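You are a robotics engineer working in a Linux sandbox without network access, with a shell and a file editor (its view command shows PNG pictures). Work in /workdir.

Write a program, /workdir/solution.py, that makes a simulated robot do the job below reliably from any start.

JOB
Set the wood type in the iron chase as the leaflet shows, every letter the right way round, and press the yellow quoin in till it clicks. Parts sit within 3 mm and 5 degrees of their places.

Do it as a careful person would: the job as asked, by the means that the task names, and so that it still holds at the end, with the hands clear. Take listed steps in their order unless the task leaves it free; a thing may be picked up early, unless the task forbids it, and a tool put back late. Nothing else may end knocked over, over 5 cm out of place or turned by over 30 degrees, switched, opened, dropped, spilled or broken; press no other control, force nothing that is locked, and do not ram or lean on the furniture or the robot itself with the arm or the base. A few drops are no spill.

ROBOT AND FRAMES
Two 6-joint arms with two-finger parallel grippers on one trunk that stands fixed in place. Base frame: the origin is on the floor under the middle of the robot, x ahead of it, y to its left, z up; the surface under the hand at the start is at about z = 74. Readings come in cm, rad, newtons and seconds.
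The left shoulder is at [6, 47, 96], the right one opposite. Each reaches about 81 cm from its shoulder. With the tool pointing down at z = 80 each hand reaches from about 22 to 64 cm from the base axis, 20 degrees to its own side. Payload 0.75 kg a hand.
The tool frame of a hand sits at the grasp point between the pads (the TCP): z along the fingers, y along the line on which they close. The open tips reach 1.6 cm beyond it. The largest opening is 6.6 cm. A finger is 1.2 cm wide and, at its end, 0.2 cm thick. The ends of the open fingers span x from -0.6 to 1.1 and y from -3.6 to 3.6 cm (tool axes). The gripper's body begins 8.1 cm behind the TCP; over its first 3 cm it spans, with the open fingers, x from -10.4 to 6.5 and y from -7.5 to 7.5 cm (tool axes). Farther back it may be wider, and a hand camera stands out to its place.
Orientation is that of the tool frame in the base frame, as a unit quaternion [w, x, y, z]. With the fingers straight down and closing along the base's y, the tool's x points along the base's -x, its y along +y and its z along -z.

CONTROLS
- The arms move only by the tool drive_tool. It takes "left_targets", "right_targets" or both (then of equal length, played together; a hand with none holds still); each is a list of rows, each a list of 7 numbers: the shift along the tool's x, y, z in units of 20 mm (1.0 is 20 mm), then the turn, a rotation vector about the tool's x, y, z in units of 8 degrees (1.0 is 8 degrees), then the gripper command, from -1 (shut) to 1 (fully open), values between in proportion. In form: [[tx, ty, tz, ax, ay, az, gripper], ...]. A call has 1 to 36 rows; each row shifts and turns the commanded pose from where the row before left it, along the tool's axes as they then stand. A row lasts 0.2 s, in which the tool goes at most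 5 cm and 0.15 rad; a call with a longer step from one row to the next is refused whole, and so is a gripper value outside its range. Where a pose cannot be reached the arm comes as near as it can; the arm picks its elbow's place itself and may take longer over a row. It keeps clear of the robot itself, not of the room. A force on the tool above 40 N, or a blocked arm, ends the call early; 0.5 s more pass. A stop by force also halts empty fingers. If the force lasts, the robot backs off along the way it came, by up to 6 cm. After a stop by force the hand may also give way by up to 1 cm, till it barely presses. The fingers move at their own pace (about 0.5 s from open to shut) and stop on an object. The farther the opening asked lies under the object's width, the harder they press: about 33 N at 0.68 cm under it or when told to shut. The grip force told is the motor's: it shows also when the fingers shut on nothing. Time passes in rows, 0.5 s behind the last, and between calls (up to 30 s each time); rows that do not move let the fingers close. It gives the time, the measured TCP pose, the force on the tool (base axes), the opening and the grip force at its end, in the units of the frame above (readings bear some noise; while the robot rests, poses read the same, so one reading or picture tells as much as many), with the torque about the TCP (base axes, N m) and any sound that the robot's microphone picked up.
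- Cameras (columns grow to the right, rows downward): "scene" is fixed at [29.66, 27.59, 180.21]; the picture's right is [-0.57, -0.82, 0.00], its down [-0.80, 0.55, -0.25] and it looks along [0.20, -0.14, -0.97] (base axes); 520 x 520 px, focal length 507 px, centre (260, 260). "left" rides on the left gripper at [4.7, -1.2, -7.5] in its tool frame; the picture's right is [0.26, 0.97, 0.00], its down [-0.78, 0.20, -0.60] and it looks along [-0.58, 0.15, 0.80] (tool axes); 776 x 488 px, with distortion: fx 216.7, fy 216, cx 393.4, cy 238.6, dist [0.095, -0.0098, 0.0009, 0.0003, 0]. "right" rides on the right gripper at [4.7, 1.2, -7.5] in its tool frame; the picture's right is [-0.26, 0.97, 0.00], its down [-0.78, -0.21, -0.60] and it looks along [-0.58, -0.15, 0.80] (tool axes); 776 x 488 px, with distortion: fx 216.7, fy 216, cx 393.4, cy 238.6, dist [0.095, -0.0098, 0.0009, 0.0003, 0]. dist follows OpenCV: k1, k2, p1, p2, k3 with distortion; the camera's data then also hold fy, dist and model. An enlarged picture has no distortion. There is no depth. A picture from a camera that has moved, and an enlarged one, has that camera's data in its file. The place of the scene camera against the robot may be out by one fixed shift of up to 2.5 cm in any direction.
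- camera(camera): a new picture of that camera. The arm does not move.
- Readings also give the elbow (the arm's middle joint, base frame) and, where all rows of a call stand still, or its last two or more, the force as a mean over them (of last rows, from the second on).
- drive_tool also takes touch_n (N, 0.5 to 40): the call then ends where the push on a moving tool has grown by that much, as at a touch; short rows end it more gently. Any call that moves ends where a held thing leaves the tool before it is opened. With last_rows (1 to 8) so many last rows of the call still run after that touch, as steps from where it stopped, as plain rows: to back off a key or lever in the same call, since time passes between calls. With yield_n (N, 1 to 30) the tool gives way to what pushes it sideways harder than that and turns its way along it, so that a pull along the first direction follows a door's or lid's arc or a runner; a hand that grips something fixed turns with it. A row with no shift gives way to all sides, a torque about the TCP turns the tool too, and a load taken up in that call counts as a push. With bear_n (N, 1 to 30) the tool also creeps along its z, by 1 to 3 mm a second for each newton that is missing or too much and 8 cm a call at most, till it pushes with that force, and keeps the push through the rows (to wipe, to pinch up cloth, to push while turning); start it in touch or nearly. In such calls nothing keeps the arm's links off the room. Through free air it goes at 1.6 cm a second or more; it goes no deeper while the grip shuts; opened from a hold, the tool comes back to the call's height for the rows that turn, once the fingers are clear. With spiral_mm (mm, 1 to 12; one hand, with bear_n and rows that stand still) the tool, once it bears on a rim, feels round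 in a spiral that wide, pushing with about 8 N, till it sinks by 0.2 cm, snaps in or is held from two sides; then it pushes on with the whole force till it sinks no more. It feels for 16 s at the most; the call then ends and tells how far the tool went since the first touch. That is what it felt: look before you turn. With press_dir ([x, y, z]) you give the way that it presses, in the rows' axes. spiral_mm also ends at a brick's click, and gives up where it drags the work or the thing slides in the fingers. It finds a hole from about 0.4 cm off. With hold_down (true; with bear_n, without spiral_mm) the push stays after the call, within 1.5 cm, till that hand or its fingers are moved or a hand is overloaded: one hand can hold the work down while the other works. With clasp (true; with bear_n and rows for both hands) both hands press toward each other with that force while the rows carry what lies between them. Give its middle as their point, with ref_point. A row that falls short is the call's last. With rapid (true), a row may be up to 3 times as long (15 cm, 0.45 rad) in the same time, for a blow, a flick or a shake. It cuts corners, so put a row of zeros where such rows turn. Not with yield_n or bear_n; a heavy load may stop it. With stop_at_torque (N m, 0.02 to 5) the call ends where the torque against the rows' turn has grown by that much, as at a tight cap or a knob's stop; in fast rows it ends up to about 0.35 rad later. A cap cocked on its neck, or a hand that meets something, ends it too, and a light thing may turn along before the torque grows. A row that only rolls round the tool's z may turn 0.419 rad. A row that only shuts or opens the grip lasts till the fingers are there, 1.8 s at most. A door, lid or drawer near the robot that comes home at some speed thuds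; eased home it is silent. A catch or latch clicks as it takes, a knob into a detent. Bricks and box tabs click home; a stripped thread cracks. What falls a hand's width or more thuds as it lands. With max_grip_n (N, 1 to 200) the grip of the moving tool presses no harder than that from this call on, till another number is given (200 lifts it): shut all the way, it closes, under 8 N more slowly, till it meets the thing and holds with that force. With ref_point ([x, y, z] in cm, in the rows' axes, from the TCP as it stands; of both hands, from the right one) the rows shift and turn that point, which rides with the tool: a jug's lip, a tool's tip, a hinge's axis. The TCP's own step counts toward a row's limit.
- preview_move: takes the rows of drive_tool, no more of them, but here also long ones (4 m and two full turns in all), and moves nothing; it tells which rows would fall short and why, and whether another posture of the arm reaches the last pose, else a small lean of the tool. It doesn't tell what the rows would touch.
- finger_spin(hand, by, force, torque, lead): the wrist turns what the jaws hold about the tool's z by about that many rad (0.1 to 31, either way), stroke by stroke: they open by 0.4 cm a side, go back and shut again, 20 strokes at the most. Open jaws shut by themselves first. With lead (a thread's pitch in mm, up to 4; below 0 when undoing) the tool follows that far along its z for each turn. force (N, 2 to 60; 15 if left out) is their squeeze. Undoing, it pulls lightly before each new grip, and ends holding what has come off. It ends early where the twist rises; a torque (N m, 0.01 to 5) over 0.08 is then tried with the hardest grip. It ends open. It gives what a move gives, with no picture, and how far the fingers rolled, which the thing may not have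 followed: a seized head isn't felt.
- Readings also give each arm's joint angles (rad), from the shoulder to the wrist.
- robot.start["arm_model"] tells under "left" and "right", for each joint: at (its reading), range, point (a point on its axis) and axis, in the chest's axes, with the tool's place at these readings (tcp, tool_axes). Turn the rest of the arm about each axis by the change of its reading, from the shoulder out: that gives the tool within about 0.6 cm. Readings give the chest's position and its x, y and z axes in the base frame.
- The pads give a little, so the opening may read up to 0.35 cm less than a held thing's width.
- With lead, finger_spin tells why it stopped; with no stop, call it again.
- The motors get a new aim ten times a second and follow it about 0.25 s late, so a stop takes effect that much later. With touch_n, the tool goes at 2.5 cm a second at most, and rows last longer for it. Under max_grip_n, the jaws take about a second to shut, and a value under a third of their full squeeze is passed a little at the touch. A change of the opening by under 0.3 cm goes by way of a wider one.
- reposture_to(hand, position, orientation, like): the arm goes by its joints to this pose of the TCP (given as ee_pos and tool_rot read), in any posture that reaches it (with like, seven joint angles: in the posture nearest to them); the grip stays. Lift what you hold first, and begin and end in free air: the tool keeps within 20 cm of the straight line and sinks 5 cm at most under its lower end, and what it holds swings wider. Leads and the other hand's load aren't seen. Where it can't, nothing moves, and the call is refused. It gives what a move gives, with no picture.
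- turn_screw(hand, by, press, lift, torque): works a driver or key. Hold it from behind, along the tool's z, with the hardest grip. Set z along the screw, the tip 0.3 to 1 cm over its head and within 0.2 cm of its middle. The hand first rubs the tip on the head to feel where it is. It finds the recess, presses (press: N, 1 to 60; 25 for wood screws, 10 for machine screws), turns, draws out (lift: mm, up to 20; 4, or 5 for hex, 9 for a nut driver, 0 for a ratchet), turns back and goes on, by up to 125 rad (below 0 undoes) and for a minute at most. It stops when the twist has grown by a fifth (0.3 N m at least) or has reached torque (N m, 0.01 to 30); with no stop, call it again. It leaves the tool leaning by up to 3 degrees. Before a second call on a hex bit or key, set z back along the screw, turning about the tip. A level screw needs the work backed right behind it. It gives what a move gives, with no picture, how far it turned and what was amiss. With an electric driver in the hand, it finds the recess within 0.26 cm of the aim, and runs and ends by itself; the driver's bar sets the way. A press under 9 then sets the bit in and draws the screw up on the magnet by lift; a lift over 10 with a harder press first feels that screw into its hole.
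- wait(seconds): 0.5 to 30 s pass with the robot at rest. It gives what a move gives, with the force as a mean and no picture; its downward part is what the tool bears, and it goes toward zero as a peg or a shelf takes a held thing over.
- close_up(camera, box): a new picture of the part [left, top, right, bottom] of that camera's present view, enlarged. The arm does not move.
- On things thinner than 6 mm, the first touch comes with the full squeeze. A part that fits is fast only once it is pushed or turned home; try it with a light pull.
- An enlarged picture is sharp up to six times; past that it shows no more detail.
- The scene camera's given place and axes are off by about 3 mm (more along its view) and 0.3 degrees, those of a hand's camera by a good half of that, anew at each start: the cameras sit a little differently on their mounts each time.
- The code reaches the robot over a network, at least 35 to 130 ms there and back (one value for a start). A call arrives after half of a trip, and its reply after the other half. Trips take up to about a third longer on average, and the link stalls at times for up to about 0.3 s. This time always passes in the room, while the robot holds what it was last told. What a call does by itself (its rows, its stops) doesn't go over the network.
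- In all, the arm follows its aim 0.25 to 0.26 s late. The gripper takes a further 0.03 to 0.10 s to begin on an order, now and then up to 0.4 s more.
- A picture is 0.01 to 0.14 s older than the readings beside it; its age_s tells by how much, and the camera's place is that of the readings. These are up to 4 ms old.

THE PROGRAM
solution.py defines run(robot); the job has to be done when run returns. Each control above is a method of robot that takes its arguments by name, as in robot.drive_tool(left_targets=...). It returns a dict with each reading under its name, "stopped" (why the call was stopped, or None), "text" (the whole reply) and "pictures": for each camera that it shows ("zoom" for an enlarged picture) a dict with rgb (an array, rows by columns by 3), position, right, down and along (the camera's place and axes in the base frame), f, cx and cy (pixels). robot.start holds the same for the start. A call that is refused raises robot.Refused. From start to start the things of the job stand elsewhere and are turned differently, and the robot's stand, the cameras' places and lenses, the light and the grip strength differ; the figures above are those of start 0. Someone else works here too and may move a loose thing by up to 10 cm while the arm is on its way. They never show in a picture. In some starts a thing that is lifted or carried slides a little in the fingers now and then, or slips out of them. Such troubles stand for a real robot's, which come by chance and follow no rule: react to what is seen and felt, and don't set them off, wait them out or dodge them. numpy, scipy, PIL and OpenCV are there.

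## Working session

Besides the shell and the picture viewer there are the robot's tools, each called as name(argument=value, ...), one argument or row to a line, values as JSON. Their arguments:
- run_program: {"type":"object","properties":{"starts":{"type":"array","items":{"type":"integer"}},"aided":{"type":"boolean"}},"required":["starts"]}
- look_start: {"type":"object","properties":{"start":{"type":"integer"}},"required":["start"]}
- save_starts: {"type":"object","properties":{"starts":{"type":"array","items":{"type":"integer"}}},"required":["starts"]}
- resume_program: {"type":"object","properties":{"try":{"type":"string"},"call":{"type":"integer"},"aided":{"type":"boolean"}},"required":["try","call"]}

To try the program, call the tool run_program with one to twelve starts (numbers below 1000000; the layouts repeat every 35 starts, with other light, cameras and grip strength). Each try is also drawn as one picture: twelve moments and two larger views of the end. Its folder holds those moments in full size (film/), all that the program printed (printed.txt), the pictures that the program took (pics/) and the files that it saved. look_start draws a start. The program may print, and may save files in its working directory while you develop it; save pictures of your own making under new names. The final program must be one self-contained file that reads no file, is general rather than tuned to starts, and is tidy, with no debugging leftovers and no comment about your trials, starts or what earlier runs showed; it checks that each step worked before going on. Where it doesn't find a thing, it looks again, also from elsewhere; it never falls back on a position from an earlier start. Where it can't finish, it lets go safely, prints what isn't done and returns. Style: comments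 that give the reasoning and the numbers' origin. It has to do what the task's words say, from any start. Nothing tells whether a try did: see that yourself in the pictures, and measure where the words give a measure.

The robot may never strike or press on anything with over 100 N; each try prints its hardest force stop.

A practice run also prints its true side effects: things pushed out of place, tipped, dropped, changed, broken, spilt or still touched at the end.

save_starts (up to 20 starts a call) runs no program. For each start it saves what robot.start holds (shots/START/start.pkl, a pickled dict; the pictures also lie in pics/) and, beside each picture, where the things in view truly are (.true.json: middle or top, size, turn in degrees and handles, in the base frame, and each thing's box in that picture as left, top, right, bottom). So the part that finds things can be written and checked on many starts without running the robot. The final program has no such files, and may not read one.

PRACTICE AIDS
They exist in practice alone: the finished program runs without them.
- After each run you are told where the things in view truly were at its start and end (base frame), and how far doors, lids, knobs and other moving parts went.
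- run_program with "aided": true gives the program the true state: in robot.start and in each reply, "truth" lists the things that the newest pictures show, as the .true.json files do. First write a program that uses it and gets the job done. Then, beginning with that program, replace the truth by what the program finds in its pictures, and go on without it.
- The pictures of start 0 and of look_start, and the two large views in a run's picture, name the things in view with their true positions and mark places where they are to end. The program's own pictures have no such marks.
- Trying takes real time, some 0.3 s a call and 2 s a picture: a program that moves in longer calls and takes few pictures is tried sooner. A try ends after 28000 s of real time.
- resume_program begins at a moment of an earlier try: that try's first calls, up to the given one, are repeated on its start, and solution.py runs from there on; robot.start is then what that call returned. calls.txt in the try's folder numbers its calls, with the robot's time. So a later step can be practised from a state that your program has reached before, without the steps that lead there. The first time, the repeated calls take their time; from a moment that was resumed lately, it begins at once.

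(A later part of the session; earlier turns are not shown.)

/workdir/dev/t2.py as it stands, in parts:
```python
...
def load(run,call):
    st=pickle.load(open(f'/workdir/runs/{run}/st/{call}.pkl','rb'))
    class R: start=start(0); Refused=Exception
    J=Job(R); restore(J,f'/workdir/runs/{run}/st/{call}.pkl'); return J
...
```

```bash
cd /workdir; sed -n 1501,2000p solution.py
```

```text
                    and all(other.distance(part.middle) > 0.3 for other in self.parts)):
                close = closer(part.middle, radius).window(part.middle, 18, 2 * radius + 2)
                share, count = fit_one(close, part, known(), freedom_of(0.15, 2, True), (5, 3))
                part.match, part.flat = share * (count > 40), True
                part.purity = coverage(close, warmth(close, known(), part.kind.colour), part)[1]
                consider(part, LIKELY)
        for kind in self.missing():
            for T in bar_spots(view, known(), kind) if kind.long else ():
                if self.surplus(kind) < 0 and self.in_sight(view, [T[:3, 3]]):
                    consider(match_bar(closer(T[:3, 3], 10.5), T, kind, known()), 0.55)
        # First all letters compete for each spot. What is left over must be one of those still missing,
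        # and may be in poor light.
        for first in (True, False):
            tried = []
            while len(tried) < (40 if first else 10) and (wanted := [kind for kind in self.missing() if not kind.long]):
                spots = [spot for spot in self.strays(view, hand, not first)
                         if all(length(spot - old) > 1 for old in tried)]
                if not spots:
                    break
                for spot in spots if first else spots[:1]:
                    tried.append(spot)
                    if all(length((spot - part.middle)[:2]) > 1.5 for part in self.parts):
                        part = self.identify(closer(spot, 4.5), spot, known(), BLOCKS if first else wanted)
                        consider(part, LIKELY if first else DOUBTFUL)
        self.leads += [spot for spot in self.strays(view, hand, not hand) if self.is_vacant(spot)][:4]

    @staticmethod
    def identify(view, spot, known, kinds):
        best = None
        for turns, leans in ((UPRIGHT, UPRIGHT), (UPRIGHT, LEANS), (ON_SIDE, UPRIGHT)):
            if best is None or min(best.match, best.purity) < 0.8:
                part = match_block(view, spot, known, kinds, turns, leans)
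                best = part if best is None or part is not None and part.score > best.score else best
        return best

    # ---- the hands' cameras ----------------------------------------------------------

    def look(self, arm, *subjects):
        """Takes a picture from a hand. It improves the arm's calibration and the poses of the load, of the
        things nearby and of subjects, which may have moved more than the others.
        Returns the view and whether the bench was recognised."""
        view, rough = arm.photograph(), arm.blur() > 1.5 * DEG
        recognised, chase_shows = self.align(view, arm, subjects, rough)
        if chase_shows and not recognised and not rough:
            # Either the chase has been pushed, or the arm isn't where it is thought to be.
            pushed = self.follow_chase(view, arm.bodies()[:2])[0] > SURE
            recognised = self.align(view, arm, subjects + (CHASE,), not pushed)[0]
        hand = arm.bodies()[:2]
        if recognised and CHASE in subjects:
            self.follow_chase(view, hand)
        if arm.load is not None:
            self.follow_load(view, arm, self.bodies(arm.load) + hand)
        for part in subjects:
            if part in self.parts:
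                self.follow_part(view, part, self.bodies(part) + hand)
        return view, recognised

    def align(self, view, arm, subjects, rough):
        """Fits a hand's view together with the things in it, and teaches the arm where it truly is.
        Returns whether the bench was recognised, and whether much of the chase should show."""
        expected, carried = view.T, arm.bodies()
        spread = 3 * arm.camera_spread() + freedom_of(0.1, 0.4)
        if rough:
            spread = freedom_of(2, 4.5) * (1, 1, 0.5, 1, 1, 1)
            aim_view(view, self.bodies(arm.load), carried, spread)
        near = [part for part in self.parts if part is not arm.load
                and length(part.middle - view.T[:3, 3]) < 26 + part.kind.half[1]
                and view.shows(apply(part.T, part.kind.corners)).sum() > 4]
        before = {body: body.T for body in (CHASE, *near)}
        play = 0.15 if CHASE in subjects else 0.03
        freedom = {view: spread, CHASE: freedom_of(play, 3 * play, True),
                   **{part: freedom_of(0.06, 1, part.flat) for part in near}}
        reaches = (12, 6, 3) if rough or CHASE in subjects or arm.blur() > 0.4 * DEG else (6, 3)
        matches, covariances = fit(view, self.bodies(arm.load) + carried, freedom, reaches, carried)
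        shares, counts = np.transpose([matches.get(body, UNSEEN) for body in (BENCH, CHASE)])
        # A wide search may settle on the edges of shadows, so it has to match better.
        recognised = counts.sum() > 50 and shares @ counts > LIKELY * counts.sum()
        recognised &= not rough or counts[1] > 100 and shares[1] > SURE
        if recognised:
            arm.see(offset(view.T, expected), 4 * covariances[view] + np.diag(freedom_of(0.02, 0.07) ** 2))
        for body, T in before.items():
            share, count = matches.get(body, UNSEEN)
            self.stale |= recognised and body not in subjects and count > 80 and share < 0.25
            if not recognised or share < LIKELY:
                body.T = T
        view.T = arm.tool @ arm.lens
        return recognised, counts[1] > 150

    @staticmethod
    def refit(view, body, others, flat=False):
        """Fits a body, with a wider search if it isn't found at once. Returns its match."""
        start, best = body.T, (-1, 0, body.T)
        for reaches, freedom in (((8, 5, 3), (0.2, 4)), ((30, 20, 12, 6, 3), (0.5, 12))):
            body.T = start
            freedom = freedom_of(freedom[0] / 2, freedom[1] / 8, True) if flat else freedom_of(*freedom)
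            found = fit_one(view, body, others, freedom, reaches)
            best = max(best, (*found, body.T), key=lambda result: result[0])
            if best[0] > SURE or not found[1]:
                break
        body.T = best[2] if best[0] > (LIKELY if flat else DOUBTFUL) else start
        return best[:2]

    def follow_load(self, view, arm, others):
        load, tool = arm.load, arm.tool
        load.seen = self.refit(view, load, others)[0]
        if load.kind.name == "quoin" and load.seen > DOUBTFUL and abs(arm.gap - KNOB[1]) < 0.25:
            # A bar that is shifted along its length looks much like one that is tipped. The fingers
            # settle which it is, since they hold the knob's ends.
            load.T, freedom = tool @ arm.seat_of(load), freedom_of(0.2, 3) * (1, 0.05, 1, 1, 1, 1)
            load.seen = fit_one(view, load, others, freedom, (8, 5, 3), tool[:3, :3])[0]
        arm.seat = inv(tool) @ load.T

    def follow_part(self, view, part, others):
        """Fits a part that lies somewhere, or forgets it if it should show and doesn't."""
        before = part.T
        part.seen, count = self.refit(view, part, others)
        if count < 25:
            part.T = before
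            return
        # Little shows of a bar that is packed in, and it is known how that lies.
        packed = part.kind.long and part.upright and beyond_opening(part.middle) < 0
        reading = part if packed else self.reread(view, part, others)
        for each in (part, reading):
            each.T, each.seen, each.match, each.by_hand = reading.T, reading.seen, reading.seen, True
        if reading.kind is not part.kind:
            self.forget(part)
            return self.admit(reading)
        if part.seen < DOUBTFUL:
            return self.forget(part)
        # One picture tells the distance of a bar and the tilt of anything poorly. But whatever a part can
        # lean on is 0.9 cm high at least, so one that seems to lie nearly flat does. And a bar that lay
        # flat before is taken to lie so still, unless that matches clearly worse.
        laid = Part(part.kind, turned(part.T, tilt_of(part.T), part.middle))
        bottom, ray = part.kind.bottom(laid.T), part.middle - view.T[:3, 3]
        hover = bottom - support(np.r_[part.middle[:2], bottom], [b for b in others if isinstance(b, Part)], -0.3)
        slope = np.abs(part.T[2, :3] - laid.T[2, :3]) * 2 * part.kind.half
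        nearly = slope.max() < 0.55 and hover < (0.5 if part.kind.long else 0.35)
        part.flat = nearly or part.flat and part.kind.long
        if part.flat:
            laid.T = shifted(laid.T, -ray * hover / ray[2])
            share = fit_one(view, laid, others, freedom_of(0.2, 3, True), (5, 3))[0]
            part.flat = nearly or share > part.seen - 0.15
            part.T = laid.T if part.flat else part.T

    def reread(self, view, part, others):
        """Makes sure from near by which letter a block bears, and which way round a block or a bar lies.
        Returns the best reading; the one so far is given up only for one that is clearly better."""
        def fitted(kind, T):
            rival = Part(kind, T)
            rival.seen = self.refit(view, rival, others)[0] * (not shows_ink(view, rival, others))
            return rival

        def merit(reading):
            if reading.kind is part.kind:
                return reading.seen + 0.05 * (length(reading.step_from(part.T)[3:]) < 45 * DEG)
            # Without its letter in sight, a block can't be told from the others of about its width.
            return reading.seen - 0.2 * (unit(view.T[:3, 3] - reading.middle) @ reading.T[:3, 2] < 0.25)

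        readings = [part]
        if shows_ink(view, part, others):
            part.seen /= 2      # it is kept only if its edges match very well and nothing else does
        if part.seen < SURE or not part.upright:
            rival = (match_bar(view, part.T, part.kind, others) if part.kind.long
                     else self.identify(view, part.middle, others, BLOCKS))
            readings += [fitted(rival.kind, rival.T)] if rival else []
        # Many edges of a letter are the same upside down, so both ways are fitted from the best pose.
        best = None
        while best is not (best := max(readings, key=merit)):
            if best.kind.fold == 1 and best.seen > DOUBTFUL and len(readings) < 4:
                readings.append(fitted(best.kind, best.T @ pose(R=rot(EZ * np.pi))))
        return best if best.seen > LIKELY else part

    def find_fingers(self, arm, view):
        """Teaches an empty arm where its camera sits, from where its fingers show."""
        hand = arm.bodies()
        before = [finger.T for finger in hand]
        freedom = {finger: freedom_of(0.3, 0.01) for finger in hand}
        matches = fit(view, self.bodies() + hand, freedom, (14, 8, 5, 3))[0]
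        if all(matches.get(finger, UNSEEN)[0] > LIKELY for finger in hand):
            shift = np.mean([(inv(T) @ finger.T)[:3, 3] for finger, T in zip(hand, before)], 0)
            arm.learn(np.eye(24)[18:21], -shift, 0.05 ** 2 * np.eye(3))

# ======================================================================================
# Choosing grasps. The far corners of the table and of the chase are reached only with the
# hand leaning toward its shoulder, and a hand can lean only about the line on which it
# closes. Where no one grasp serves both ends, the part is put down in between.
# Costs are in rough units of risk; what can't be done costs infinitely much.
# ======================================================================================

REGRASP = 3.0
SPARE = 0.5         # between a part and each open finger
PAD_GIVE = 0.15     # a held part is about this much wider than the gap reads
NUDGE = 1.0         # N with which a part is laid against another; the chase slides from about 3 N on
LET_GO = 0.12       # a part is released this far above the ground, the scatter of the arm's height


class Relief:
    """The height of everything on the table. The hand comes and goes vertically, so it is clear
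    all the way if it is above this at its lowest."""
    CELL, CORNER = 0.1, np.array([-45.0, -80.0])
    MARGINS = ((1, 0.0), (4, 0.08), (7, 0.2))       # cells sideways and cm upward
    COSTS = np.array([np.inf, 3.0, 0.8, 0.0])       # by the number of margins kept

    def __init__(self, parts, leaflet):
        heights = np.full((900, 1600), TABLE_Z, np.float32)
        pieces = [(rect(*BOARD), 0)] + [(outline @ CHASE.T[:2, :2].T + CHASE.T[:2, 3], top)
                                        for outline, top in ((CHASE_OUTLINE, WALL_Z), (OPENING, BED_Z))]
        boxes = [apply(part.T, middle + SIGNS * half) for part in parts for middle, half in part.kind.boxes]
        pieces += sorted(((box[:, :2], box[:, 2].max()) for box in boxes), key=lambda piece: piece[1])
        for outline, top in pieces:
            fill(heights, [cv2.convexHull(np.float32((outline - self.CORNER) / self.CELL)[:, ::-1].copy())], float(top))
        self.maps = [cv2.dilate(heights, cv2.getStructuringElement(cv2.MORPH_ELLIPSE, (2 * n + 1,) * 2)) + up
                     for n, up in self.MARGINS]
        self.leaflet = leaflet

    def cells(self, points):
        rows, columns = (((points[..., k] - self.CORNER[k]) / self.CELL + 0.5).astype(np.int32) for k in (0, 1))
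        return np.clip(rows, 0, 899) * 1600 + np.clip(columns, 0, 1599)

    def heights(self, points, margin):
        return self.maps[margin].take(self.cells(points))

    def cost(self, points):
        """For each of a stack of outlines."""
        depth = np.full(len(points), -np.inf)
        near = self.leaflet.depth(points[:, 0]) > -20
        depth[near] = self.leaflet.depth(points[near]).max(-1)
        cells = self.cells(points)
        return self.COSTS[sum((points[..., 2] > heights.take(cells)).all(-1) & (depth < -0.3 - 0.5 * k)
                              for k, heights in enumerate(self.maps))]


class Holds:
    """Ways to hold a part: the tool's poses in its frame, the widths held, and their costs."""

    def __init__(self, T, widths, costs):
        self.T, self.widths, self.costs = np.array(T), np.array(widths), np.array(costs)


def hold_at(closing, lean, point, straight=-EZ):
    """The tool's pose with the fingertips about a point, leaning by so many degrees from straight."""
    angle = np.asarray(lean)[..., None] * DEG
    straight = unit(straight - closing * (closing @ straight)[..., None])
    z = straight * np.cos(angle) + np.cross(closing, straight) * np.sin(angle)
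    return pose(point, np.stack([np.cross(closing, z), closing, z], -1)) @ pose(-TIP)


def list_holds(kind):
    """The holds that are square to a part: those in its middle, and those followed by the others."""
    central, aside = [], []
    middle, half = kind.boxes[-1 if kind.name == "quoin" else 0]
    # The lowest that a fingertip may come, above the part's bottom. On a block it has to pass over the
    # chase's wall or a strip. The quoin fills its gap, so it can only be held by the knob.
    lowest = {"strip": 0.35, "quoin": QUOIN[2] + 0.3}.get(kind.name, WALL_Z - BED_Z) - kind.half[2]
< truncated lines 255-256 >
... np.eye(3)[1 - axis % 2], 2 * half[axis]
        room = half @ across - 0.75
        for lean in (-50, -44, -37, -30, -20, -10, 0, 10, 20, 30, 37, 44, 50) if axis < 2 else ():
            point = (lowest + TIP_HALF * abs(np.sin(lean * DEG))) * EZ
            central.append((hold_at(closing, lean, point), width, 0))
            shifts = (-room, room) if room < 5 else (-5, -2.5, 2.5, 5) if abs(lean) < 40 else ()
            aside += [(hold_at(closing, lean, point + shift * across), width, 0.9 * abs(shift) / max(room, 0.5))
                      for shift in shifts]
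        if not kind.long:
            # Held at half its height, a block can be turned over from one face to the next.
            central += [(hold_at(closing, lean, middle, EX if axis == 2 else -EZ), width, 1 + 2 * (axis == 2))
                        for lean in range(-180, 180, 15)]
    return Holds(*zip(*central)), Holds(*zip(*central, *aside))


HOLDS = {kind: list_holds(kind) for kind in KINDS.values()}


def awkward_holds(part):
    """The last resort, for a part that lies far out, aslant or hemmed in: the fingers close askew or
    tipped, with one of them nearly touching, or less deep. They either square the part up or pinch its edges."""
    R, half = part.T[:3, :3], part.kind.half
    normals = [sign * R[:, axis] for axis in range(3) for sign in (1, -1)
               if half[axis] < 2.5 and abs(R[2, axis]) < 0.75]
    askews, shifts = ((0, 8), (0, 3, 5.5)) if part.kind.long else ((0, 12, 24, 36), (0, 0.5 * half[:2].min()))
    options = (np.union1d(values, np.negative(values))
               for values in (askews, (0, 9), range(0, 56, 5), shifts, (0, 0.25)))
    which, askew, tipped, lean, shift, side, up = (
        grid.ravel() for grid in np.meshgrid(range(len(normals)), *options, (0, 0.45)))
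    x, y, z = np.array(normals)[which].T
    heading, slope = np.arctan2(y, x) + askew * DEG, np.arcsin(z) + tipped * DEG
    closing = np.c_[np.cos(heading) * np.cos(slope), np.sin(heading) * np.cos(slope), np.sin(slope)]
    along = unit(np.cross(EZ, closing))
    if part.kind.long:
        along = R[:, 1] * np.sign(along @ R[:, 1])[:, None]
    widths = 2 * np.abs(closing @ R) @ np.where(half < 2.5, half, TIP_HALF) - 0.8 * np.abs(side)
    height = up - 0.15 + TIP_HALF * np.abs(np.sin(lean * DEG)) + (widths / 2 + SPARE) * np.abs(np.sin(tipped * DEG)) / 2
    points = part.middle + shift[:, None] * along + side[:, None] * closing + height[:, None] * EZ
    costs = np.abs(askew) / 10 + np.abs(tipped) / 9 + np.abs(shift) / max(shifts) + 3 * np.abs(side) + 3 * up
    # The tips have to stay under the top edge, and away from the knob of a quoin that isn't upright.
    usable = (height < half[2] - 0.15) & ((shift != 0) | (part.kind.name != "quoin") | part.upright)
    return Holds(inv(part.T) @ hold_at(closing, lean, points)[usable], widths[usable], costs[usable])


def posture(arm, tools):
    """The cost of reaching each of a stack of tool poses, and of rising from it."""
    costs, use = np.full(tools.shape[:-2], np.inf), tools[..., 2, 2] < -0.55
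    tools = tools[use]
    # Staying where it is counts in a pose's favour, so that a closer look doesn't overturn a plan for nothing.
    costs[use] = (arm.strain(tools) + arm.strain(shifted(tools, 3.5 * EZ)) + 3.0 * (1 + tools[:, 2, 2])
                  - 0.8 * arm.is_over(tools))
    return costs


def crowding(tools, gaps, relief, costs):
    """Adds to costs that of the hand's nearness to things, with the fingers that far apart."""
    costs, gaps, usable = costs.copy(), np.broadcast_to(gaps, costs.shape), np.argwhere(np.isfinite(costs))
    for first in range(0, len(usable), 2000):
        use = tuple(usable[first:first + 2000].T)
        costs[use] += relief.cost(apply(np.float32(tools[use]), np.float32(hand_points(gaps[use]))))
    return costs


def handling(arm, tools, widths, relief, costs=0):
    """Adds to costs that of closing on, or letting go of, a part at these tool poses."""
    costs = crowding(tools, widths + 2 * SPARE, relief, costs + posture(arm, tools))
    return np.where(np.isfinite(crowding(tools, widths + 0.3, relief, costs)), costs, np.inf)


def resting_places(kind, relief, faces, in_chase):
    """Poses in which a part could be put down in the open, with any of these faces up."""
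    spots = [(x, y, ground(x, y)) for x in np.arange(-17.5, 9, 1.5) for y in np.arange(-28.5, 29, 1.5)]
    spots = np.array([spot for spot in spots if spot[2] == 0 or in_chase and spot[2] == BED_Z])
    spots = spots[np.argsort(length(spots - (-12, 0, 0)), kind="stable")]
    outline = np.array([(x, y, 0) for x in (-1, 0, 1) for y in np.linspace(-1, 1, 15 if kind.long else 3)])
    outline = outline * (kind.half + 0.3 if kind.long else max(kind.half))
    poses = []
    for spin in rot(np.outer(np.arange(0, 360 / (2 if kind.name == "strip" else 1), 30) * DEG, EZ)):
        heights = relief.heights(spots[:, None] + outline @ spin.T, 2)
        free = spots[np.abs(heights - spots[:, 2:] - Relief.MARGINS[2][1]).max(1) < 0.05]
        for _ in range(24 if len(faces) == 1 else 10):
            if len(free):
                for R in spin @ faces:
                    poses.append(pose(free[0] + EZ * (LET_GO - (kind.corners @ R.T)[:, 2].min()), R))
                free = free[length(free - free[0]) > (5 if len(faces) == 1 else 9)]
    return np.array(poses).reshape(-1, 4, 4)


class Berth:
    """The ways to bring a part to its place. side (1 or -1) is the way along y that its row is packed.
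    A way lists the part's poses with the force on the way to each; the fingers open at the last."""

    def __init__(self, place, side, relief):
        self.place, self.side, self.relief = place, side, relief
        kind, self.ways, costs = place.kind, [], []
        home = shifted(place.in_chase, (0, 0.1 * side, 0))
        if kind.name == "quoin":
            options = [(0, 0, 0, 0)]
        elif kind.long:
            # A finger has to fit between the strip and the row before it; the strip is pushed home after.
            options = [(back, tilt, LET_GO, 1.5 * (back - 1.5) + tilt / 5)
                       for back in (1.5, 2.0, 2.5) for tilt in (0, 10)]
        else:
            # Out of reach otherwise, a block is tipped back a little, or left short and pushed home.
            options = [(back, tilt, lift, (2.5 + back) * (back > 0) + tilt / 4 + 6 * (lift - LET_GO))
                       for back in (0, 1.0, 1.7, 2.4) for tilt in (0, 8, 15) for lift in (LET_GO, 0.35, 0.6)]
        for back, tilt, lift, cost in options:
            T = shifted(home, (-back, 0, lift))
            way = self.way_in(turned(T, -tilt * DEG * EY, apply(T, kind.half * (-1, 0, -1))), back == 0)
            for like in kind.likes if way else ():
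                self.ways.append([(CHASE.T @ T @ pose(R=like), CHASE.T[:3, :3] @ force) for T, force in way])
                costs.append(cost)
        self.costs = np.array(costs)

    def is_free(self, T):
        half = self.place.kind.half
        bottom = [(x, y, -1) for x in np.linspace(-1, 1, 5) for y in np.linspace(-1, 1, 25 if half[1] > 5 else 7)]
        points = apply(CHASE.T @ T, bottom * half)
        return (points[:, 2] > self.relief.heights(points, 1)).all()

    def way_in(self, T, snug):
        """There are only 2 mm to spare in the chase, less than the arm's scatter, so a part comes down
        well clear and is then pressed against what it is to lie beside."""
        kind, along = self.place.kind, self.side * EY
        ahead, aside = NUDGE * EX * snug, NUDGE * along
        if kind.name == "quoin":
            # Its low end dips in first. Row 3 stands above the wall, so the quoin can be laid against that.
            tipped = shifted(turned(T, -self.side * 6 * DEG * EX, T[:3, 3]), 0.15 * EX + 1.3 * EZ)
            above = shifted(T, (WALL_Z - BED_Z + 0.35) * EZ - 0.5 * along)
            return [(shifted(above, -0.6 * EX), NO_FORCE), (shifted(above, 0.15 * EX), 1.5 * ahead),
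                    (shifted(tipped, -0.5 * along), ahead), (tipped, ahead + aside),
                    (shifted(T, 0.15 * EX + 0.4 * EZ), 0.6 * (ahead + aside))]
        if kind.long:
            tipped = shifted(turned(T, -self.side * 6 * DEG * EX, T[:3, 3]), 1.05 * EZ)
            return [(shifted(tipped, -0.6 * along), NO_FORCE), (tipped, aside), (T, 0.7 * aside)]
        shifts = sorted(itertools.product((0.5, 0.75, 1.0), (0.5, 0.75, 1.0, 1.3)), key=sum)
        for dx, dy in shifts:
            entry = shifted(T, -dx * EX * snug - dy * along + 0.1 * EZ)
            if self.is_free(entry):
                return [(entry, NO_FORCE), (T, ahead + aside)]
        # The last block of a row starts above the wall and slides down along its neighbour.
        rise = WALL_Z + 0.4 - kind.bottom(T)
        for dy in (0.5, 0.75, 1.0, 1.3, 1.7):
            short = shifted(T, -0.45 * EX * snug)
            entry = shifted(short, rise * EZ - dy * along)
            if self.is_free(entry):
                return [(entry, NO_FORCE), (shifted(short, rise * EZ), 1.3 * aside),
                        (short, aside), (T, ahead + 0.5 * aside)]
        return None

    def best_ways(self, arm, holds, widths):
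        """For each hold, the cost and the number of its best way."""
        best, which = np.full(len(holds), np.inf), np.zeros(len(holds), int)
        for k in np.argsort(self.costs):
            # Among many holds, those that are good enough or hopeless aren't tried further.
            use = np.nonzero((best > self.costs[k] + 1) | (len(holds) == 1))[0]
            if not len(use) or best.min() <= self.costs[k] - REGRASP:
                break
            first, last = (self.ways[k][n][0] @ holds[use] for n in (0, -1))
            costs = handling(arm, last, widths[use], self.relief, self.costs[k])
            costs = (2 * costs + crowding(first, widths[use], self.relief, posture(arm, first) + self.costs[k])) / 3
            which[use[costs < best[use]]] = k
            best[use] = np.minimum(best[use], costs)
        return best, which


class Route:
    """The cheapest chain of grasps that takes a part to a place or, with none, just out of the way.
    tried lists the holds that were chosen before to that end; one that failed is listed twice."""

    def __init__(self, arms, part, relief, berth, tried):
        self.arms, self.part, self.relief, self.berth, self.tried = arms, part, relief, berth, tried
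        self.central, self.holds = HOLDS[part.kind]
        self.rests = self.to_come = None
        self.onward = np.full((len(arms), len(self.holds.T)), np.inf)      # what is left to pay with each hold
        if berth:
            self.onward = np.array([berth.best_ways(arm, self.holds.T, self.holds.widths)[0] for arm in arms])
        if not berth or self.cheapest(self.holds, self.onward)[0] > self.onward.min() + REGRASP + 0.5:
            self.add_rests()

    def add_rests(self):
        faces = rot(UPRIGHT + (ON_SIDE[:4] if not (self.part.upright or self.part.kind.long) else []))
        self.rests = resting_places(self.part.kind, self.relief, faces, self.berth is not None)
        self.to_come = np.zeros(0)
        if not len(self.rests):
            return
        tools, onward = self.rests[:, None] @ self.central.T, self.onward[:, :len(self.central.T)]
        costs = np.array([handling(arm, tools, self.central.widths, self.relief) for arm in self.arms])
        detour = 0.03 * (length(self.rests[:, :3, 3] - self.part.middle) + length(self.rests[:, :3, 3]))
        for _ in range(3):
            if self.berth:
                self.to_come = detour + REGRASP + (costs + onward[:, None] + self.central.costs).min((0, 2))
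            else:
                by_chase = beyond_opening(self.rests[:, :3, 3]) < 8
                self.to_come = detour + 4 * (1 - self.rests[:, 2, 2]) + 4 * by_chase
            np.minimum(onward, (costs + self.to_come[:, None]).min(1), out=onward)

    def avoid(self, spots):
        """Gives up the resting places near spots where something unknown lies, which may be a block's edge."""
        for spot in spots if self.rests is not None and len(self.rests) else ():
            self.to_come[box_distance(apply(inv(self.rests), [spot])[:, 0], self.part.kind.half) < 4] = np.inf

    def cheapest(self, holds, onward):
        costs = np.array([handling(arm, self.part.T @ holds.T, holds.widths, self.relief) + 0.5 * arm.parked
                          for arm in self.arms]) + holds.costs + onward
        # A hold that comes up again and again leads nowhere, and gives way to the others.
        tries = sum((holds.T[:, :3, :3] * T[:3, :3]).sum((1, 2)) > 1 + 2 * np.cos(16 * DEG) for T in self.tried)
        costs += REGRASP * np.maximum(tries - 1, 0)
        which, k = np.unravel_index(costs.argmin(), costs.shape)
        return costs.min(), self.arms[which], holds.T[k], holds.widths[k]

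    def grasp(self):
        """The cost, arm, hold and width of the best grasp on the part as it lies now."""
        best = self.cheapest(self.holds, self.onward)
        if best[0] > 4 * REGRASP:
            awkward = self.cheapest(awkward_holds(self.part), self.onward.min() + 3 * REGRASP)
            best = min(best, awkward, key=lambda grasp: grasp[0])
        return best

    def way_down(self, arm, firm):
        """The best way to put down what an arm holds, as it is seen to hold it, or None.
        Only a firm hold will do for the berth."""
        tool, width, best = inv(arm.seat)[None], np.array([arm.gap + PAD_GIVE]), (np.inf, None)
        if self.berth and firm:
            cost, which = self.berth.best_ways(arm, tool, width)
            best = (cost[0], self.berth.ways[which[0]]) if np.isfinite(cost[0]) else best
        if self.rests is None and best[0] > 2 * REGRASP:
            self.add_rests()
        # A part that hangs badly in the fingers is let go aslant, and falls flat from there.
        for tilts in (UPRIGHT, LEANS, 2 * np.array(LEANS)) if self.rests is not None and len(self.rests) else ():
            for tilt in tilts if tilts is UPRIGHT or best[1] is None else ():
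                rests = pose(self.rests[:, :3, 3], rot(tilt) @ self.rests[:, :3, :3])
                rise = self.part.kind.bottom(self.rests) - self.part.kind.bottom(rests)
                rests = shifted(rests, np.outer(rise, EZ))
                costs = handling(arm, rests @ tool, width, self.relief) + self.to_come + rise
                if costs.min() < best[0]:
                    best = (costs.min(), [(rests[costs.argmin()], NO_FORCE)])
        return best[1]

# ======================================================================================
# The job. Each round looks for the first place of the leaflet that isn't filled as it
# should be and does one thing about it, so whatever goes wrong is made good in turn.
# ======================================================================================

ROUNDS = 90     # three times what 19 parts and some calibrating, regrasping and pushing need
```

```bash
cd /workdir; sed -n 2001,2510p solution.py
```

```text
SHOVE = 1.7     # N: enough to slide a row and its strip, too little to slide the chase
EMPTY = 0.6     # a smaller gap holds nothing: the thinnest part measures 1.1 cm


class Stuck(Exception):
    """The job can't be finished."""


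def leaning(leans):
    """Orientations of the tool that lean by these angles in any direction, with any roll."""
    return np.array([rot(rot(EZ * heading * DEG) @ EY * lean * DEG) @ rot(EZ * roll * DEG) @ DOWN
                     for heading in range(0, 360, 30) for lean in leans for roll in range(0, 360, 30)])


class Job:
    def __init__(self, robot):
        self.scene, self.arms = Scene(robot), [Arm(robot, "left"), Arm(robot, "right")]
        self.side, self.order = 1, []       # the way along y that rows are packed, and the places in turn
        self.place = None                   # the one that is being worked on
        self.upset = self.surveyed = False  # whether the last round failed; whether this one began with a survey
        self.searches = self.presses = 0    # those in a row that were in vain
        self.inspections = 0
        self.tried = {}                     # the holds chosen so far, for each place worked on and kind of part

    # ---- getting about ---------------------------------------------------------------

    def room(self):
        """The height at which a hand passes over everything, and the leaflet."""
        held = [arm.load for arm in self.arms]
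        tops = [part.kind.top(part.T) for part in self.scene.parts if part not in held]
        return max(tops + [BED_Z + BLOCK_HEIGHT]) + 1.3, self.scene.leaflet

    def relief(self, *left_out):
        return Relief([part for part in self.scene.parts if part not in left_out], self.scene.leaflet)

    def park(self, but=None):
        for arm in self.arms:
            if arm is not but:
                arm.park(*self.room())

    def hover(self, arm, T):
        """Brings an arm above the tool pose T, with the other one out of the way."""
        self.park(but=arm)
        arm.unpark()
        arm.travel(arm.raised(T, self.room()[0]), *self.room())

    def rise(self, arm):
        arm.slide(arm.raised(arm.tool, self.room()[0]), stride=0.8)

    def lower(self, arm, T, point):
        """Comes down on the tool pose T, stopping on the way to make up for the joints' sticking.
        Returns how far a point of the tool ends from where it should."""
        def miss(goal):
            return apply(arm.tool, point) - apply(goal, point)

        above = shifted(T, EZ * max(miss(T)[2], 0))
        if length(miss(above)) > 0.25:
            arm.slide(above)
        arm.slide(T, stride=0.5)
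        for _ in range(2):
            if length(miss(T)) > 0.2 and miss(T)[2] < 0.6:
                arm.slide(T)
        return miss(T)

    # ---- getting ready ---------------------------------------------------------------

    def prepare(self):
        for arm in self.arms:
            arm.anchor()
            arm.park(*self.room())
        base = self.scene.find_chase()
        for arm in [None] + 2 * self.arms:
            if base is None:
                base = self.scene.find_chase(arm and self.glance(arm))
        if base is None:
            raise Stuck("the chase wasn't found")
        for arm in self.arms:
            arm.start_afresh(base)
        # Rows are packed away from the nearer shoulder: the hand then leans over the empty part of a row,
        # and the last block, which is the hardest, is the easiest to reach.
        self.side = 1 if base[1, 3] > 0 else -1
        self.order = sorted(PLACES, key=lambda place: (place.step, -self.side * place.in_chase[1, 3]))
        self.scene.stale = True

    def glance(self, arm):
        """A hand's view over the table, from a height that is safe before anything on it is known."""
        arm.unpark()
        view = arm.photograph()
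        arm.park(*self.room())
        return view

    def calibrate(self, arm):
        """Looks at the chase and the mat from changing postures, each lower than the last as trust grows."""
        # An arm that is calibrated already knows best where the robot stands.
        arm.start_afresh(next((other.stand for other in self.arms if other.calibrated), arm.base))
        toward, relief, good = unit(apply(arm.stand, arm.shoulder) * (1, 1, 0)), self.relief(), 0
        # Each posture: how far from the chase toward the shoulder, the lean and the roll.
        postures = ((0, 20, 90), (8, 35, -90), (3, 30, 180), (20, 10, 0), (-3, 30, -90), (12, 15, 90))
        for k, (away, lean, roll) in enumerate(2 * postures):
            spot, tilt = away * toward + EZ * max(11 - 3 * good, 6), rot(np.cross(EZ, toward) * lean * DEG)
            tools = np.array([pose(spot + nearer * toward, tilt @ rot(EZ * (roll * arm.side + turn) * DEG) @ DOWN)
                              for nearer in range(0, 30, 2) for turn in (0, 35, -35)])
            usable = crowding(shifted(tools, -2.5 * EZ), FULL_GAP, relief, posture(arm, tools)) < 1.5
            if usable.any():
                self.hover(arm, tools[usable.argmax()])
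                view, recognised = self.scene.look(arm)
                if recognised:
                    self.scene.find_fingers(arm, view)
                    good += 1
            if good == 6 or k - good > 3 and good < 3:
                break
        arm.calibrated = good > 3
        if not arm.calibrated:
            raise Setback(f"the {arm.name} hand's camera doesn't recognise the chase")

    def survey(self):
        self.park()
        self.inspect(self.scene.survey())

    def peek(self, spot, number, *subjects):
        """Looks at a spot with whichever hand gets there best, from a side that changes with number.
        Returns the arm and its view, or None if neither gets near."""
        turns, relief = leaning((5, 25, 45)), self.relief()
        tools = np.concatenate([pose(spot, turns) @ pose(-EZ * distance) for distance in (9, 14, 20)])
        liking = 0.5 * tools[:, :3, 0] @ rot(EZ * 2.4 * number) @ EX + 0.1 * length(tools[:, :3, 3] - spot)
        costs = np.array([crowding(tools, FULL_GAP, relief, posture(arm, tools) + liking) + arm.parked
                          for arm in self.arms])
        which, k = np.unravel_index(costs.argmin(), costs.shape)
        if not np.isfinite(costs.min()):
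            return None
        arm = self.arms[which]
        arm.opening = FULL_GAP
        self.hover(arm, tools[k])
        return arm, self.scene.look(arm, *subjects)[0]

    def inspect(self, parts):
        """Takes a second look, from elsewhere, at parts that don't seem to lie as they should."""
        self.inspections += 1
        while parts:
            near = [part for part in parts if length(part.middle - parts[0].middle) < 5]
            for part in near:
                part.checked, part.doubtful, part.flat = True, False, part.flat or part.kind.long
            self.peek(parts[0].middle, self.inspections, *near)
            parts = [part for part in parts if part not in near and part in self.scene.parts]

    def search(self, whole_table=True):
        """Seeks with the hands' cameras what the scene camera doesn't find or isn't sure of: where any
        camera has shown something like wood, in the chase, and then all over the table."""
        spots, followed = [apply(CHASE.T, (0, y, 1)) for y in (-4, 4)], []
        for k, x in enumerate((-17, -3, 11, 25) if whole_table else ()):
            spots += [np.array([x, y * (-1) ** k, 0.0]) for y in range(-48, 49, 16)]
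        while True:
            self.scene.leads += [part.middle for part in self.scene.doubtful()]
            self.inspect(self.scene.doubtful())
            if not (spots and self.scene.missing()):
                break
            leads = [lead for lead in self.scene.leads if len(followed) < 12 and self.scene.is_vacant(lead)
                     and all(length(lead - old) > 3 for old in followed)]
            followed += leads[:1]
            if sight := self.peek(leads[0] if leads else spots.pop(0), self.searches):
                arm, view = sight
                self.scene.detect(view, lambda point, radius: view, arm.bodies())
        self.searches = self.searches + 1 if self.scene.missing() else 0

    # ---- taking and putting ----------------------------------------------------------

    def take(self, route):
        """Picks up the route's part, and returns the arm that holds it."""
        part, arm = route.part, None
        # A look may change the plan, but only twice: of two grasps about as good, each can seem the better.
        for _ in range(3):
            cost, best, hold, width = route.grasp()
            if not np.isfinite(cost):
                raise Setback(f"no grasp is left on {part.kind.name}")
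            if best is arm and arm.is_over(part.T @ hold):
                break
            arm = best
            arm.opening = min(width + 2, FULL_GAP)
            self.hover(arm, part.T @ hold)
            self.scene.look(arm, part)
            if part not in self.scene.parts:
                route.tried.append(hold)
                raise Setback(f"{part.kind.name} isn't where it was")
            if self.scene.stale and not self.surveyed:
                raise Setback(f"something has been moved near {part.kind.name}")
            route.relief = self.relief(part)
        T = part.T @ hold
        route.tried.append(hold)
        if not arm.is_over(T):
            raise Setback(f"{part.kind.name} doesn't keep its place")
        gaps = np.minimum(width + 2 * np.array([1.0, 0.75, SPARE]), FULL_GAP)
        gap = gaps[np.argmin(crowding(np.array([T] * 3), gaps, route.relief, np.array([0, 0.5, 1.0])))]
        if gap < arm.opening:
            arm.grip(gap)
        route.tried.append(hold)        # it counts as failed till the part is up
        miss = self.lower(arm, T, TIP)
        if miss[2] > 0.35 or length(miss) > 0.6:
            raise Setback(f"the fingers didn't get down beside {part.kind.name}")
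        arm.grip(0)
        if arm.gap < EMPTY:
            raise Setback(f"the fingers closed on nothing at {part.kind.name}")
        arm.load, arm.seat, part.flat, part.checked = part, arm.seat_of(part), False, False
        arm.taken_at = arm.tool, part.kind.bottom(part.T)
        self.rise(arm)
        self.scene.look(arm)
        route.tried.pop()
        return arm

    def put(self, route, arm, place):
        """Puts the arm's load at its place or, failing that, somewhere from which it can get there."""
        part = arm.load

        def plan(firm):
            if arm.gap < EMPTY:
                raise Setback(f"{part.kind.name} has slipped out")
            route.relief = self.relief(part)
            route.berth = place and Berth(place, self.side, route.relief)
            square = np.abs(arm.seat[1, :3]).max() > np.cos(6 * DEG)
            way = route.way_down(arm, firm and square and part.seen > DOUBTFUL)
            if way is None:
                raise Setback(f"there is nowhere to put {part.kind.name}")
            return way

        for attempt in range(5):
            for looks in range(3):
                way = plan(attempt < 3)
                if (looks or attempt) and arm.is_over(way[0][0] @ inv(arm.seat)):
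                    break
                self.hover(arm, way[0][0] @ inv(arm.seat))
                route.avoid(self.scene.strays(self.scene.look(arm)[0], arm.bodies()[:2]))
            if self.go_in(arm, way):
                return self.let_go(arm)
            if len(way) == 1:
                route.avoid([way[0][0][:3, 3]])
            self.rise(arm)
            self.scene.look(arm)
        raise Setback(f"{part.kind.name} can't be put down")

    def go_in(self, arm, way):
        """Takes the load along a way. Returns False if it has landed on something."""
        middle = arm.seat[:3, 3]
        for k, (T, force) in enumerate(way):
            goal = T @ inv(arm.seat)
            if k:
                arm.slide(goal, stride=0.25, force=force, free=False)
            elif self.lower(arm, goal, middle)[2] > 0.9:    # more than sticking joints account for
                return False
            miss = apply(arm.tool, middle) - T[:3, 3]
            if abs(miss[2]) > 0.25:
                arm.slide(goal, stride=0.25, force=force - EZ * (miss[2] > 0), free=False)
                miss = apply(arm.tool, middle) - T[:3, 3]
            if miss[2] > 0.45:
                return False
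        return True

    def let_go(self, arm):
        part = arm.load
        if arm.force.any():
            # Relaxed first, or the soft wrist would spring forward as the fingers open.
            arm.follow([arm.q], force=0.2 * arm.force, free=False)
        part.T = arm.tool @ arm.seat
        part.T = turned(part.T, tilt_of(part.T), part.middle)
        part.T = shifted(part.T, EZ * (ground(*part.middle[:2]) - part.kind.bottom(part.T)))
        arm.load = None
        arm.grip(arm.gap + PAD_GIVE + 2 * SPARE)
        self.rise(arm)
        self.scene.look(arm, part, CHASE)

    def put_back(self, arm):
        """Where the load was taken from is the one spot that is sure to be free and within reach."""
        T, bottom = arm.taken_at
        self.hover(arm, T)
        self.scene.look(arm)
        T = shifted(T, EZ * max(bottom + LET_GO - arm.load.kind.bottom(T @ arm.seat), 0))
        self.lower(arm, T, TIP)
        self.let_go(arm)

    def carry(self, route, place=None):
        self.put(route, self.take(route), place)

    # ---- pushing ---------------------------------------------------------------------

    def push(self, part, target, way, at):
        """Pushes a part along way to its target pose with the closed fingertips, which meet it at
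        the distance at from its middle. Returns False if there is no room for them."""
        across, outline = np.cross(EZ, way), hand_points(0)
        corners = apply(target, SIGNS * part.kind.half)
        face, top = (corners @ way).min(), corners[:, 2].max()
        stroke = face - (apply(part.T, SIGNS * part.kind.half) @ way).min() + 0.45
        turns = leaning((12, 24, 36, 46))
        best, with_part, without = (np.inf,), self.relief(), self.relief(part)
        for height in BED_Z + np.array([0.35, 0.8, 1.35]):
            points = apply(pose(R=turns), outline)
            rise = height - points[:, :10, 2].min(1)
            # The foremost point that is lower than the part's top is the one that meets it.
            foremost = np.where(points[..., 2] + rise[:, None] < top, points @ way, -np.inf).argmax(1)
            lead = points[np.arange(len(turns)), foremost]
            ends = pose(np.outer(face - lead @ way, way) + np.outer(target[:3, 3] @ across + at - lead @ across, across)
                        + np.outer(rise, EZ), turns)
            starts, extra = shifted(ends, -stroke * way), np.where(height > top - 0.5, np.inf, lead[:, 2] + rise)
            for arm in self.arms:
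                costs = crowding(ends, 0, without, posture(arm, shifted(ends, 0.3 * way)) + extra)
                costs = crowding(starts, 0, with_part, costs)
                k = costs.argmin()
                best = min(best, (costs[k] + arm.parked, arm, starts[k], ends[k]), key=lambda option: option[0])
        if not np.isfinite(best[0]):
            return False
        _, arm, start, end = best
        arm.opening = 0
        self.hover(arm, start)
        if self.lower(arm, start, TIP)[2] < 0.4:
            arm.slide(end, stride=0.3, free=False)
            arm.slide(end, force=SHOVE * way, free=False)
            arm.slide(shifted(end, -0.35 * way), free=False)
            step = offset(target, part.T)
            part.T = moved(part.T, np.r_[way * (step[:3] @ way), step[3:]])
        # The fingers open for the camera only once they are out, or they would wedge the rows apart.
        self.rise(arm)
        arm.grip(2.0)
        part.checked = False
        self.scene.look(arm, part, CHASE)
        return True

    # ---- the leaflet's steps ---------------------------------------------------------

    @staticmethod
    def is_docked(part, place):
        """Whether a part lies on the bed, the right way round, at its place or short of it."""
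        if part.kind is not place.kind:
            return False
        step = part.step_from(place.T)
        return (-3.2 < step[0] < 0.5 and abs(step[1]) < 0.8 and step[2] < 0.45
                and length(step[3:5]) < 8 * DEG and abs(step[5]) < 15 * DEG)

    def assign(self):
        """For each place in turn, the part that is docked there or None."""
        return [(place, next((part for part in self.scene.parts if self.is_docked(part, place)), None))
                for place in self.order]

    def advance(self):
        """Does the next thing that is to be done."""
        if not self.order:
            self.prepare()
        self.surveyed = self.scene.stale
        if self.scene.stale:
            self.survey()
            if self.scene.stale:
                return
        for arm in self.arms[::self.side]:
            if not arm.calibrated:
                return self.calibrate(arm)
            arm.clicked = False
        if (self.scene.missing() or self.scene.doubtful()) and self.searches < 2:
            return self.search()
        loose, docked = list(self.scene.parts), self.assign()
        # A strip that is pushed takes all before it along.
        behind = max((place.step for place, part in docked if part and part.kind.name == "strip"), default=0)
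        for self.place, part in docked:
            if part is None:
                return self.fill_place(self.place, loose)
            loose.remove(part)
            if part.kind.name == "quoin":
                return self.lock(part)
            if self.place.step >= behind and self.push_home(part, self.place):
                return

    def push_home(self, part, place):
        """Pushes a part that is short of its place or askew; an askew one where it lags. Returns whether it did."""
        step, half = part.step_from(place.T), part.kind.half[1]
        if -step[0] + abs(step[5]) * half < 0.25 + 0.03 * place.step or part.pushes > 2:
            return False
        part.pushes += 1
        target = CHASE.T @ shifted(moved(inv(CHASE.T) @ part.T, -step), step[1] * EY)
        return self.push(part, target, CHASE.T[:3, 0], np.clip(12 * step[5], -0.5, 0.5) * half)

    def fill_place(self, place, loose):
        """Brings a part to a place, after all that doesn't belong before it has been taken out of the chase."""
        inside = [part for part in loose if beyond_opening(apply(part.T, part.kind.corners)).min() < 0.5]
        if not all(part.checked for part in inside):
            return self.inspect(inside)
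        candidates = [part for part in loose if part.kind is place.kind]
        if not candidates:
            if self.searches > 3:
                raise Stuck(f"{place.kind.name} wasn't found")
            self.survey()
            return self.search()
        part = min(candidates, key=lambda part: (part not in inside, length(part.middle)))
        for other in inside:
            if other is not part:
                return self.fetch(other, None, loose)
        self.fetch(part, place, loose)

    def fetch(self, part, place, loose):
        """Takes a part to a place, or out of the way; first a neighbour, if that is what hinders it."""
        def route_without(*others):
            relief, tried = self.relief(part, *others), self.tried.setdefault((self.place, part.kind), [])
            return Route(self.arms, part, relief, place and Berth(place, self.side, relief), tried)

        part.pushes, route = 0, route_without()
        if np.isfinite(route.grasp()[0]):
            return self.carry(route, place)
        others = sorted((other for other in loose if other is not part), key=lambda other: other.distance(part.middle))
        for n in range(1, 4):
            if np.isfinite(route_without(*others[:n]).grasp()[0]):
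                return self.fetch(others[n - 1], None, others)
        if part.checked:
            raise Stuck(f"no grasp was found for {part.kind.name}")
        self.inspect([part])

    def lock(self, quoin):
        """Presses the quoin's knob straight down with the closed fingertips, harder and harder till it clicks."""
        self.presses += 1
        if self.presses % 3 == 0:
            return self.fetch(quoin, self.place, [quoin])       # it may sit badly, so it is put in anew
        turns, relief = leaning((0, 8, 16, 24)), self.relief(quoin)

        def tools():
            return pose(apply(quoin.T, EZ * (quoin.kind.half[2] + KNOB[2])), turns) @ pose(-TIP)

        costs = np.array([crowding(tools(), 0, relief, posture(arm, tools())) + 0.3 * arm.parked for arm in self.arms])
        which, k = np.unravel_index((costs + np.abs(turns[:, :, 1] @ quoin.T[:3, 1])).argmin(), costs.shape)
        if not np.isfinite(costs[which, k]):
            raise Stuck("the quoin's knob is out of reach")
        arm = self.arms[which]
        arm.opening = 4.0
        self.hover(arm, tools()[k])
        self.scene.look(arm, quoin, CHASE)
        if quoin not in self.scene.parts or not self.is_docked(quoin, self.place):
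            raise Setback("the quoin isn't where it was")
        arm.grip(0)
        proud = self.lower(arm, tools()[k], TIP)[2]
        if proud > 0.45 and self.presses < 6:
            # A knob that stands so high most likely means an end on the wall, where pressing does no good.
            quoin.T, quoin.flat = shifted(quoin.T, proud * EZ), False
            self.rise(arm)
            return self.fetch(quoin, self.place, [quoin])
        # Against something firm the wrist reads up to three times the force aimed at; 40 N would stop it.
        for force in (3, 5, 7, 9, 11, 13):
            if not arm.clicked:
                arm.follow([arm.joints(tools()[k])] * 3, force=-force * EZ, free=False)
        arm.follow([arm.q] * 3, free=False)
        self.rise(arm)
        if not arm.clicked:
            raise Setback("the quoin didn't click")

    @property
    def locked(self):
        return self.place is not None and self.place.kind.name == "quoin" and any(arm.clicked for arm in self.arms)

    # ---- the whole -------------------------------------------------------------------

    def recover(self):
        """After a setback: lifts the hand clear, and puts down what it still holds."""
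        for arm in self.arms:
            if not arm.parked:
                self.rise(arm)
                arm.anchor()
            if arm.load is not None and arm.gap < EMPTY:
                self.scene.forget(arm.load)
                arm.load = None
            if arm.load is not None:
                self.put_back(arm)
        self.scene.stale, self.upset = True, False

    def work(self):
        for _ in range(ROUNDS):
            try:
                if self.upset:
                    self.recover()
                if self.locked:
                    return
                self.advance()
            except Setback as reason:
                print("Setback:", reason)
                self.upset = True
        raise Stuck("too many steps have failed")

    def withdraw(self):
        """Leaves the hands empty and parked, and looks the bench over once more."""
        for _ in range(4):
            try:
                if self.upset or any(arm.load is not None for arm in self.arms):
                    self.recover()
                if self.order:
                    self.survey()
                if self.locked:
                    docked = [part for _, part in self.assign()]
                    self.inspect([part for part in self.scene.parts if part not in docked])
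                    self.search(whole_table=False)
                return self.park()
            except Setback:
                self.upset = True

    def report(self):
        """What is left undone."""
        # The chase has only 2 mm to spare each way, so whatever lies in it with the quoin in is near enough.
        undone = [f"{place.kind.name} (step {place.step + 2} of the leaflet) isn't seen at its place"
                  for place, part in self.assign() if part is None]
        return undone + ([] if self.locked else ["the quoin hasn't clicked" if self.order else "nothing is set"])


def run(robot):
    job = Job(robot)
    try:
        job.work()
    except Stuck as reason:
        print("Giving up:", reason)
    job.withdraw()
    undone = job.report()
    print("Not done: " + "; ".join(undone) if undone else "Done: the type is set and the quoin has clicked.")
```

View /workdir/runs/046_start254/film.png

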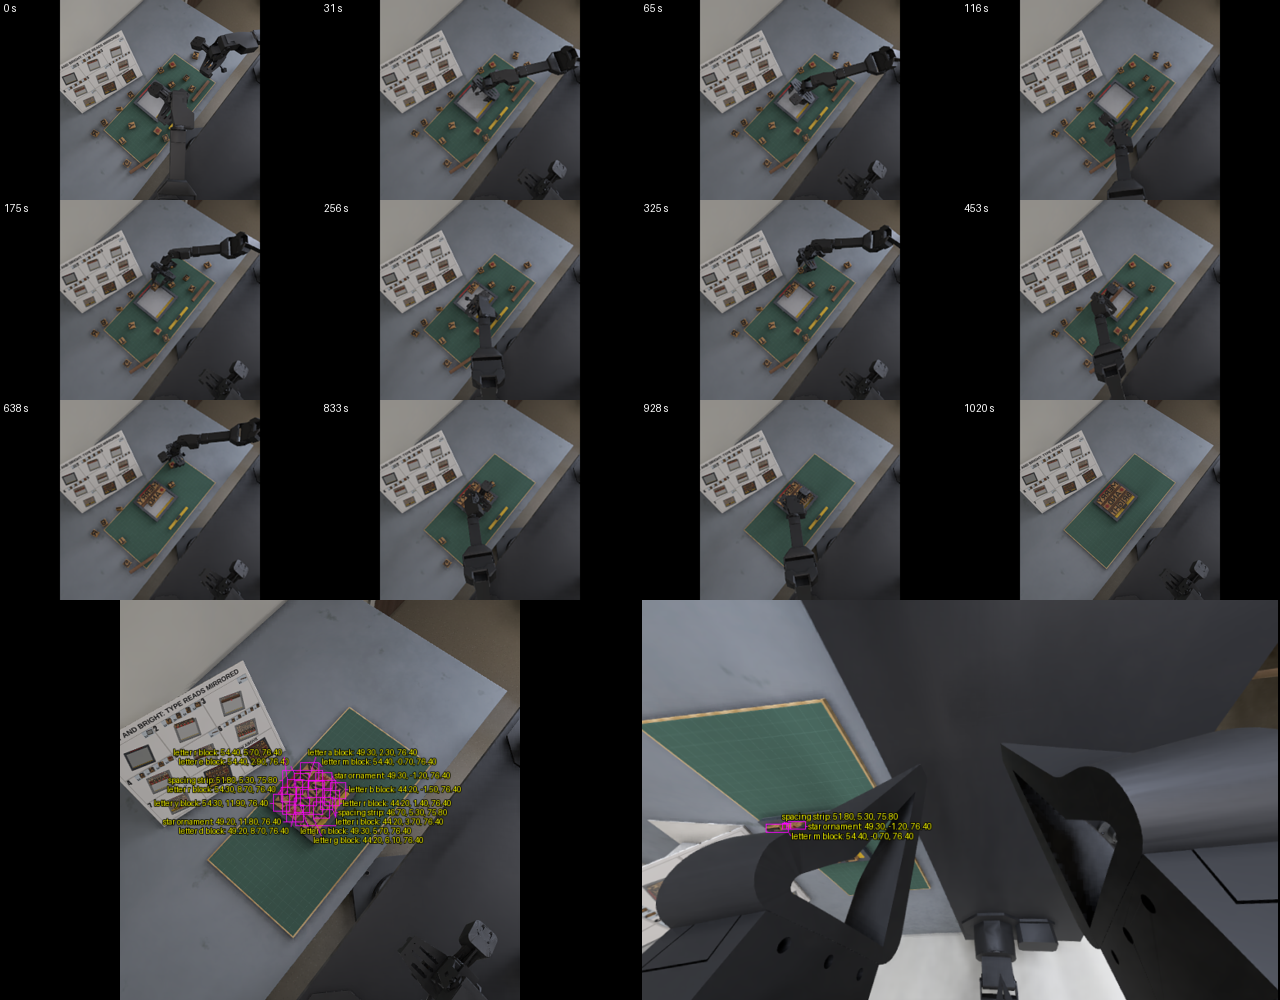

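```bash
cd /workdir; ls runs/046_start254/film; cat runs/046_start259/printed.txt; grep -n -i "heard\|thud\|left the tool" runs/046_start259/calls.txt | head; tail -5 runs/046_start259/calls.txt | cut -c1-300; ls shots | head -50; python3 - <<'E'
import json,glob
f=sorted(glob.glob('/workdir/shots/9/pics/*.true.json'))
print(f)
for x in f[:3]:
    d=json.load(open(x))
    print(x, [ (t.get('name'),t.get('middle')) for t in (d if isinstance(d,list) else d.get('things',[]))])
E
```

```text
00_0s.png
01_31s.png
02_65s.png
03_116s.png
04_175s.png
05_256s.png
06_325s.png
07_453s.png
08_638s.png
09_833s.png
10_928s.png
11_1020s.png
Setback: stopped in row 30 (left hand): the held thing left the tool; the commanded pose is now the measured one
Done: the type is set and the quoin has clicked.
546 1036.1 s drive_tool
547 1038.8 s drive_tool
548 1038.9 s camera
549 1039.0 s close_up
550 1039.8 s close_up
0
1
10
100
101
102
103
104
105
106
107
108
109
11
110
111
112
113
114
115
116
117
118
119
12
120
121
122
123
124
125
126
127
128
129
13
130
131
132
133
134
135
136
137
138
139
14
140
141
142
['/workdir/shots/9/pics/000_left.true.json', '/workdir/shots/9/pics/000_right.true.json', '/workdir/shots/9/pics/000_scene.true.json']
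/workdir/shots/9/pics/000_left.true.json [('letter m block', None), ('letter e block', None), ('letter r block', None), ('letter r block', None), ('letter y block', None), ('spacing strip', None), ('star ornament', None), ('letter a block', None), ('letter n block', None), ('letter d block', None), ('star ornament', None), ('spacing strip', None), ('letter b block', None), ('letter r block', None), ('letter i block', None), ('letter g block', None)]
/workdir/shots/9/pics/000_right.true.json [('letter m block', None), ('letter e block', None), ('letter r block', None), ('letter r block', None), ('letter y block', None), ('spacing strip', None), ('star ornament', None), ('letter a block', None), ('letter n block', None), ('letter d block', None), ('star ornament', None), ('spacing strip', None), ('letter b block', None), ('letter r block', None), ('letter i block', None), ('letter g block', None)]
/workdir/shots/9/pics/000_scene.true.json [('letter m block', None), ('letter e block', None), ('letter r block', None), ('letter r block', None), ('letter y block', None), ('spacing strip', None), ('star ornament', None), ('letter a block', None), ('letter n block', None), ('letter d block', None), ('star ornament', None), ('spacing strip', None), ('letter b block', None), ('letter r block', None), ('letter i block', None), ('letter g block', None)]
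```

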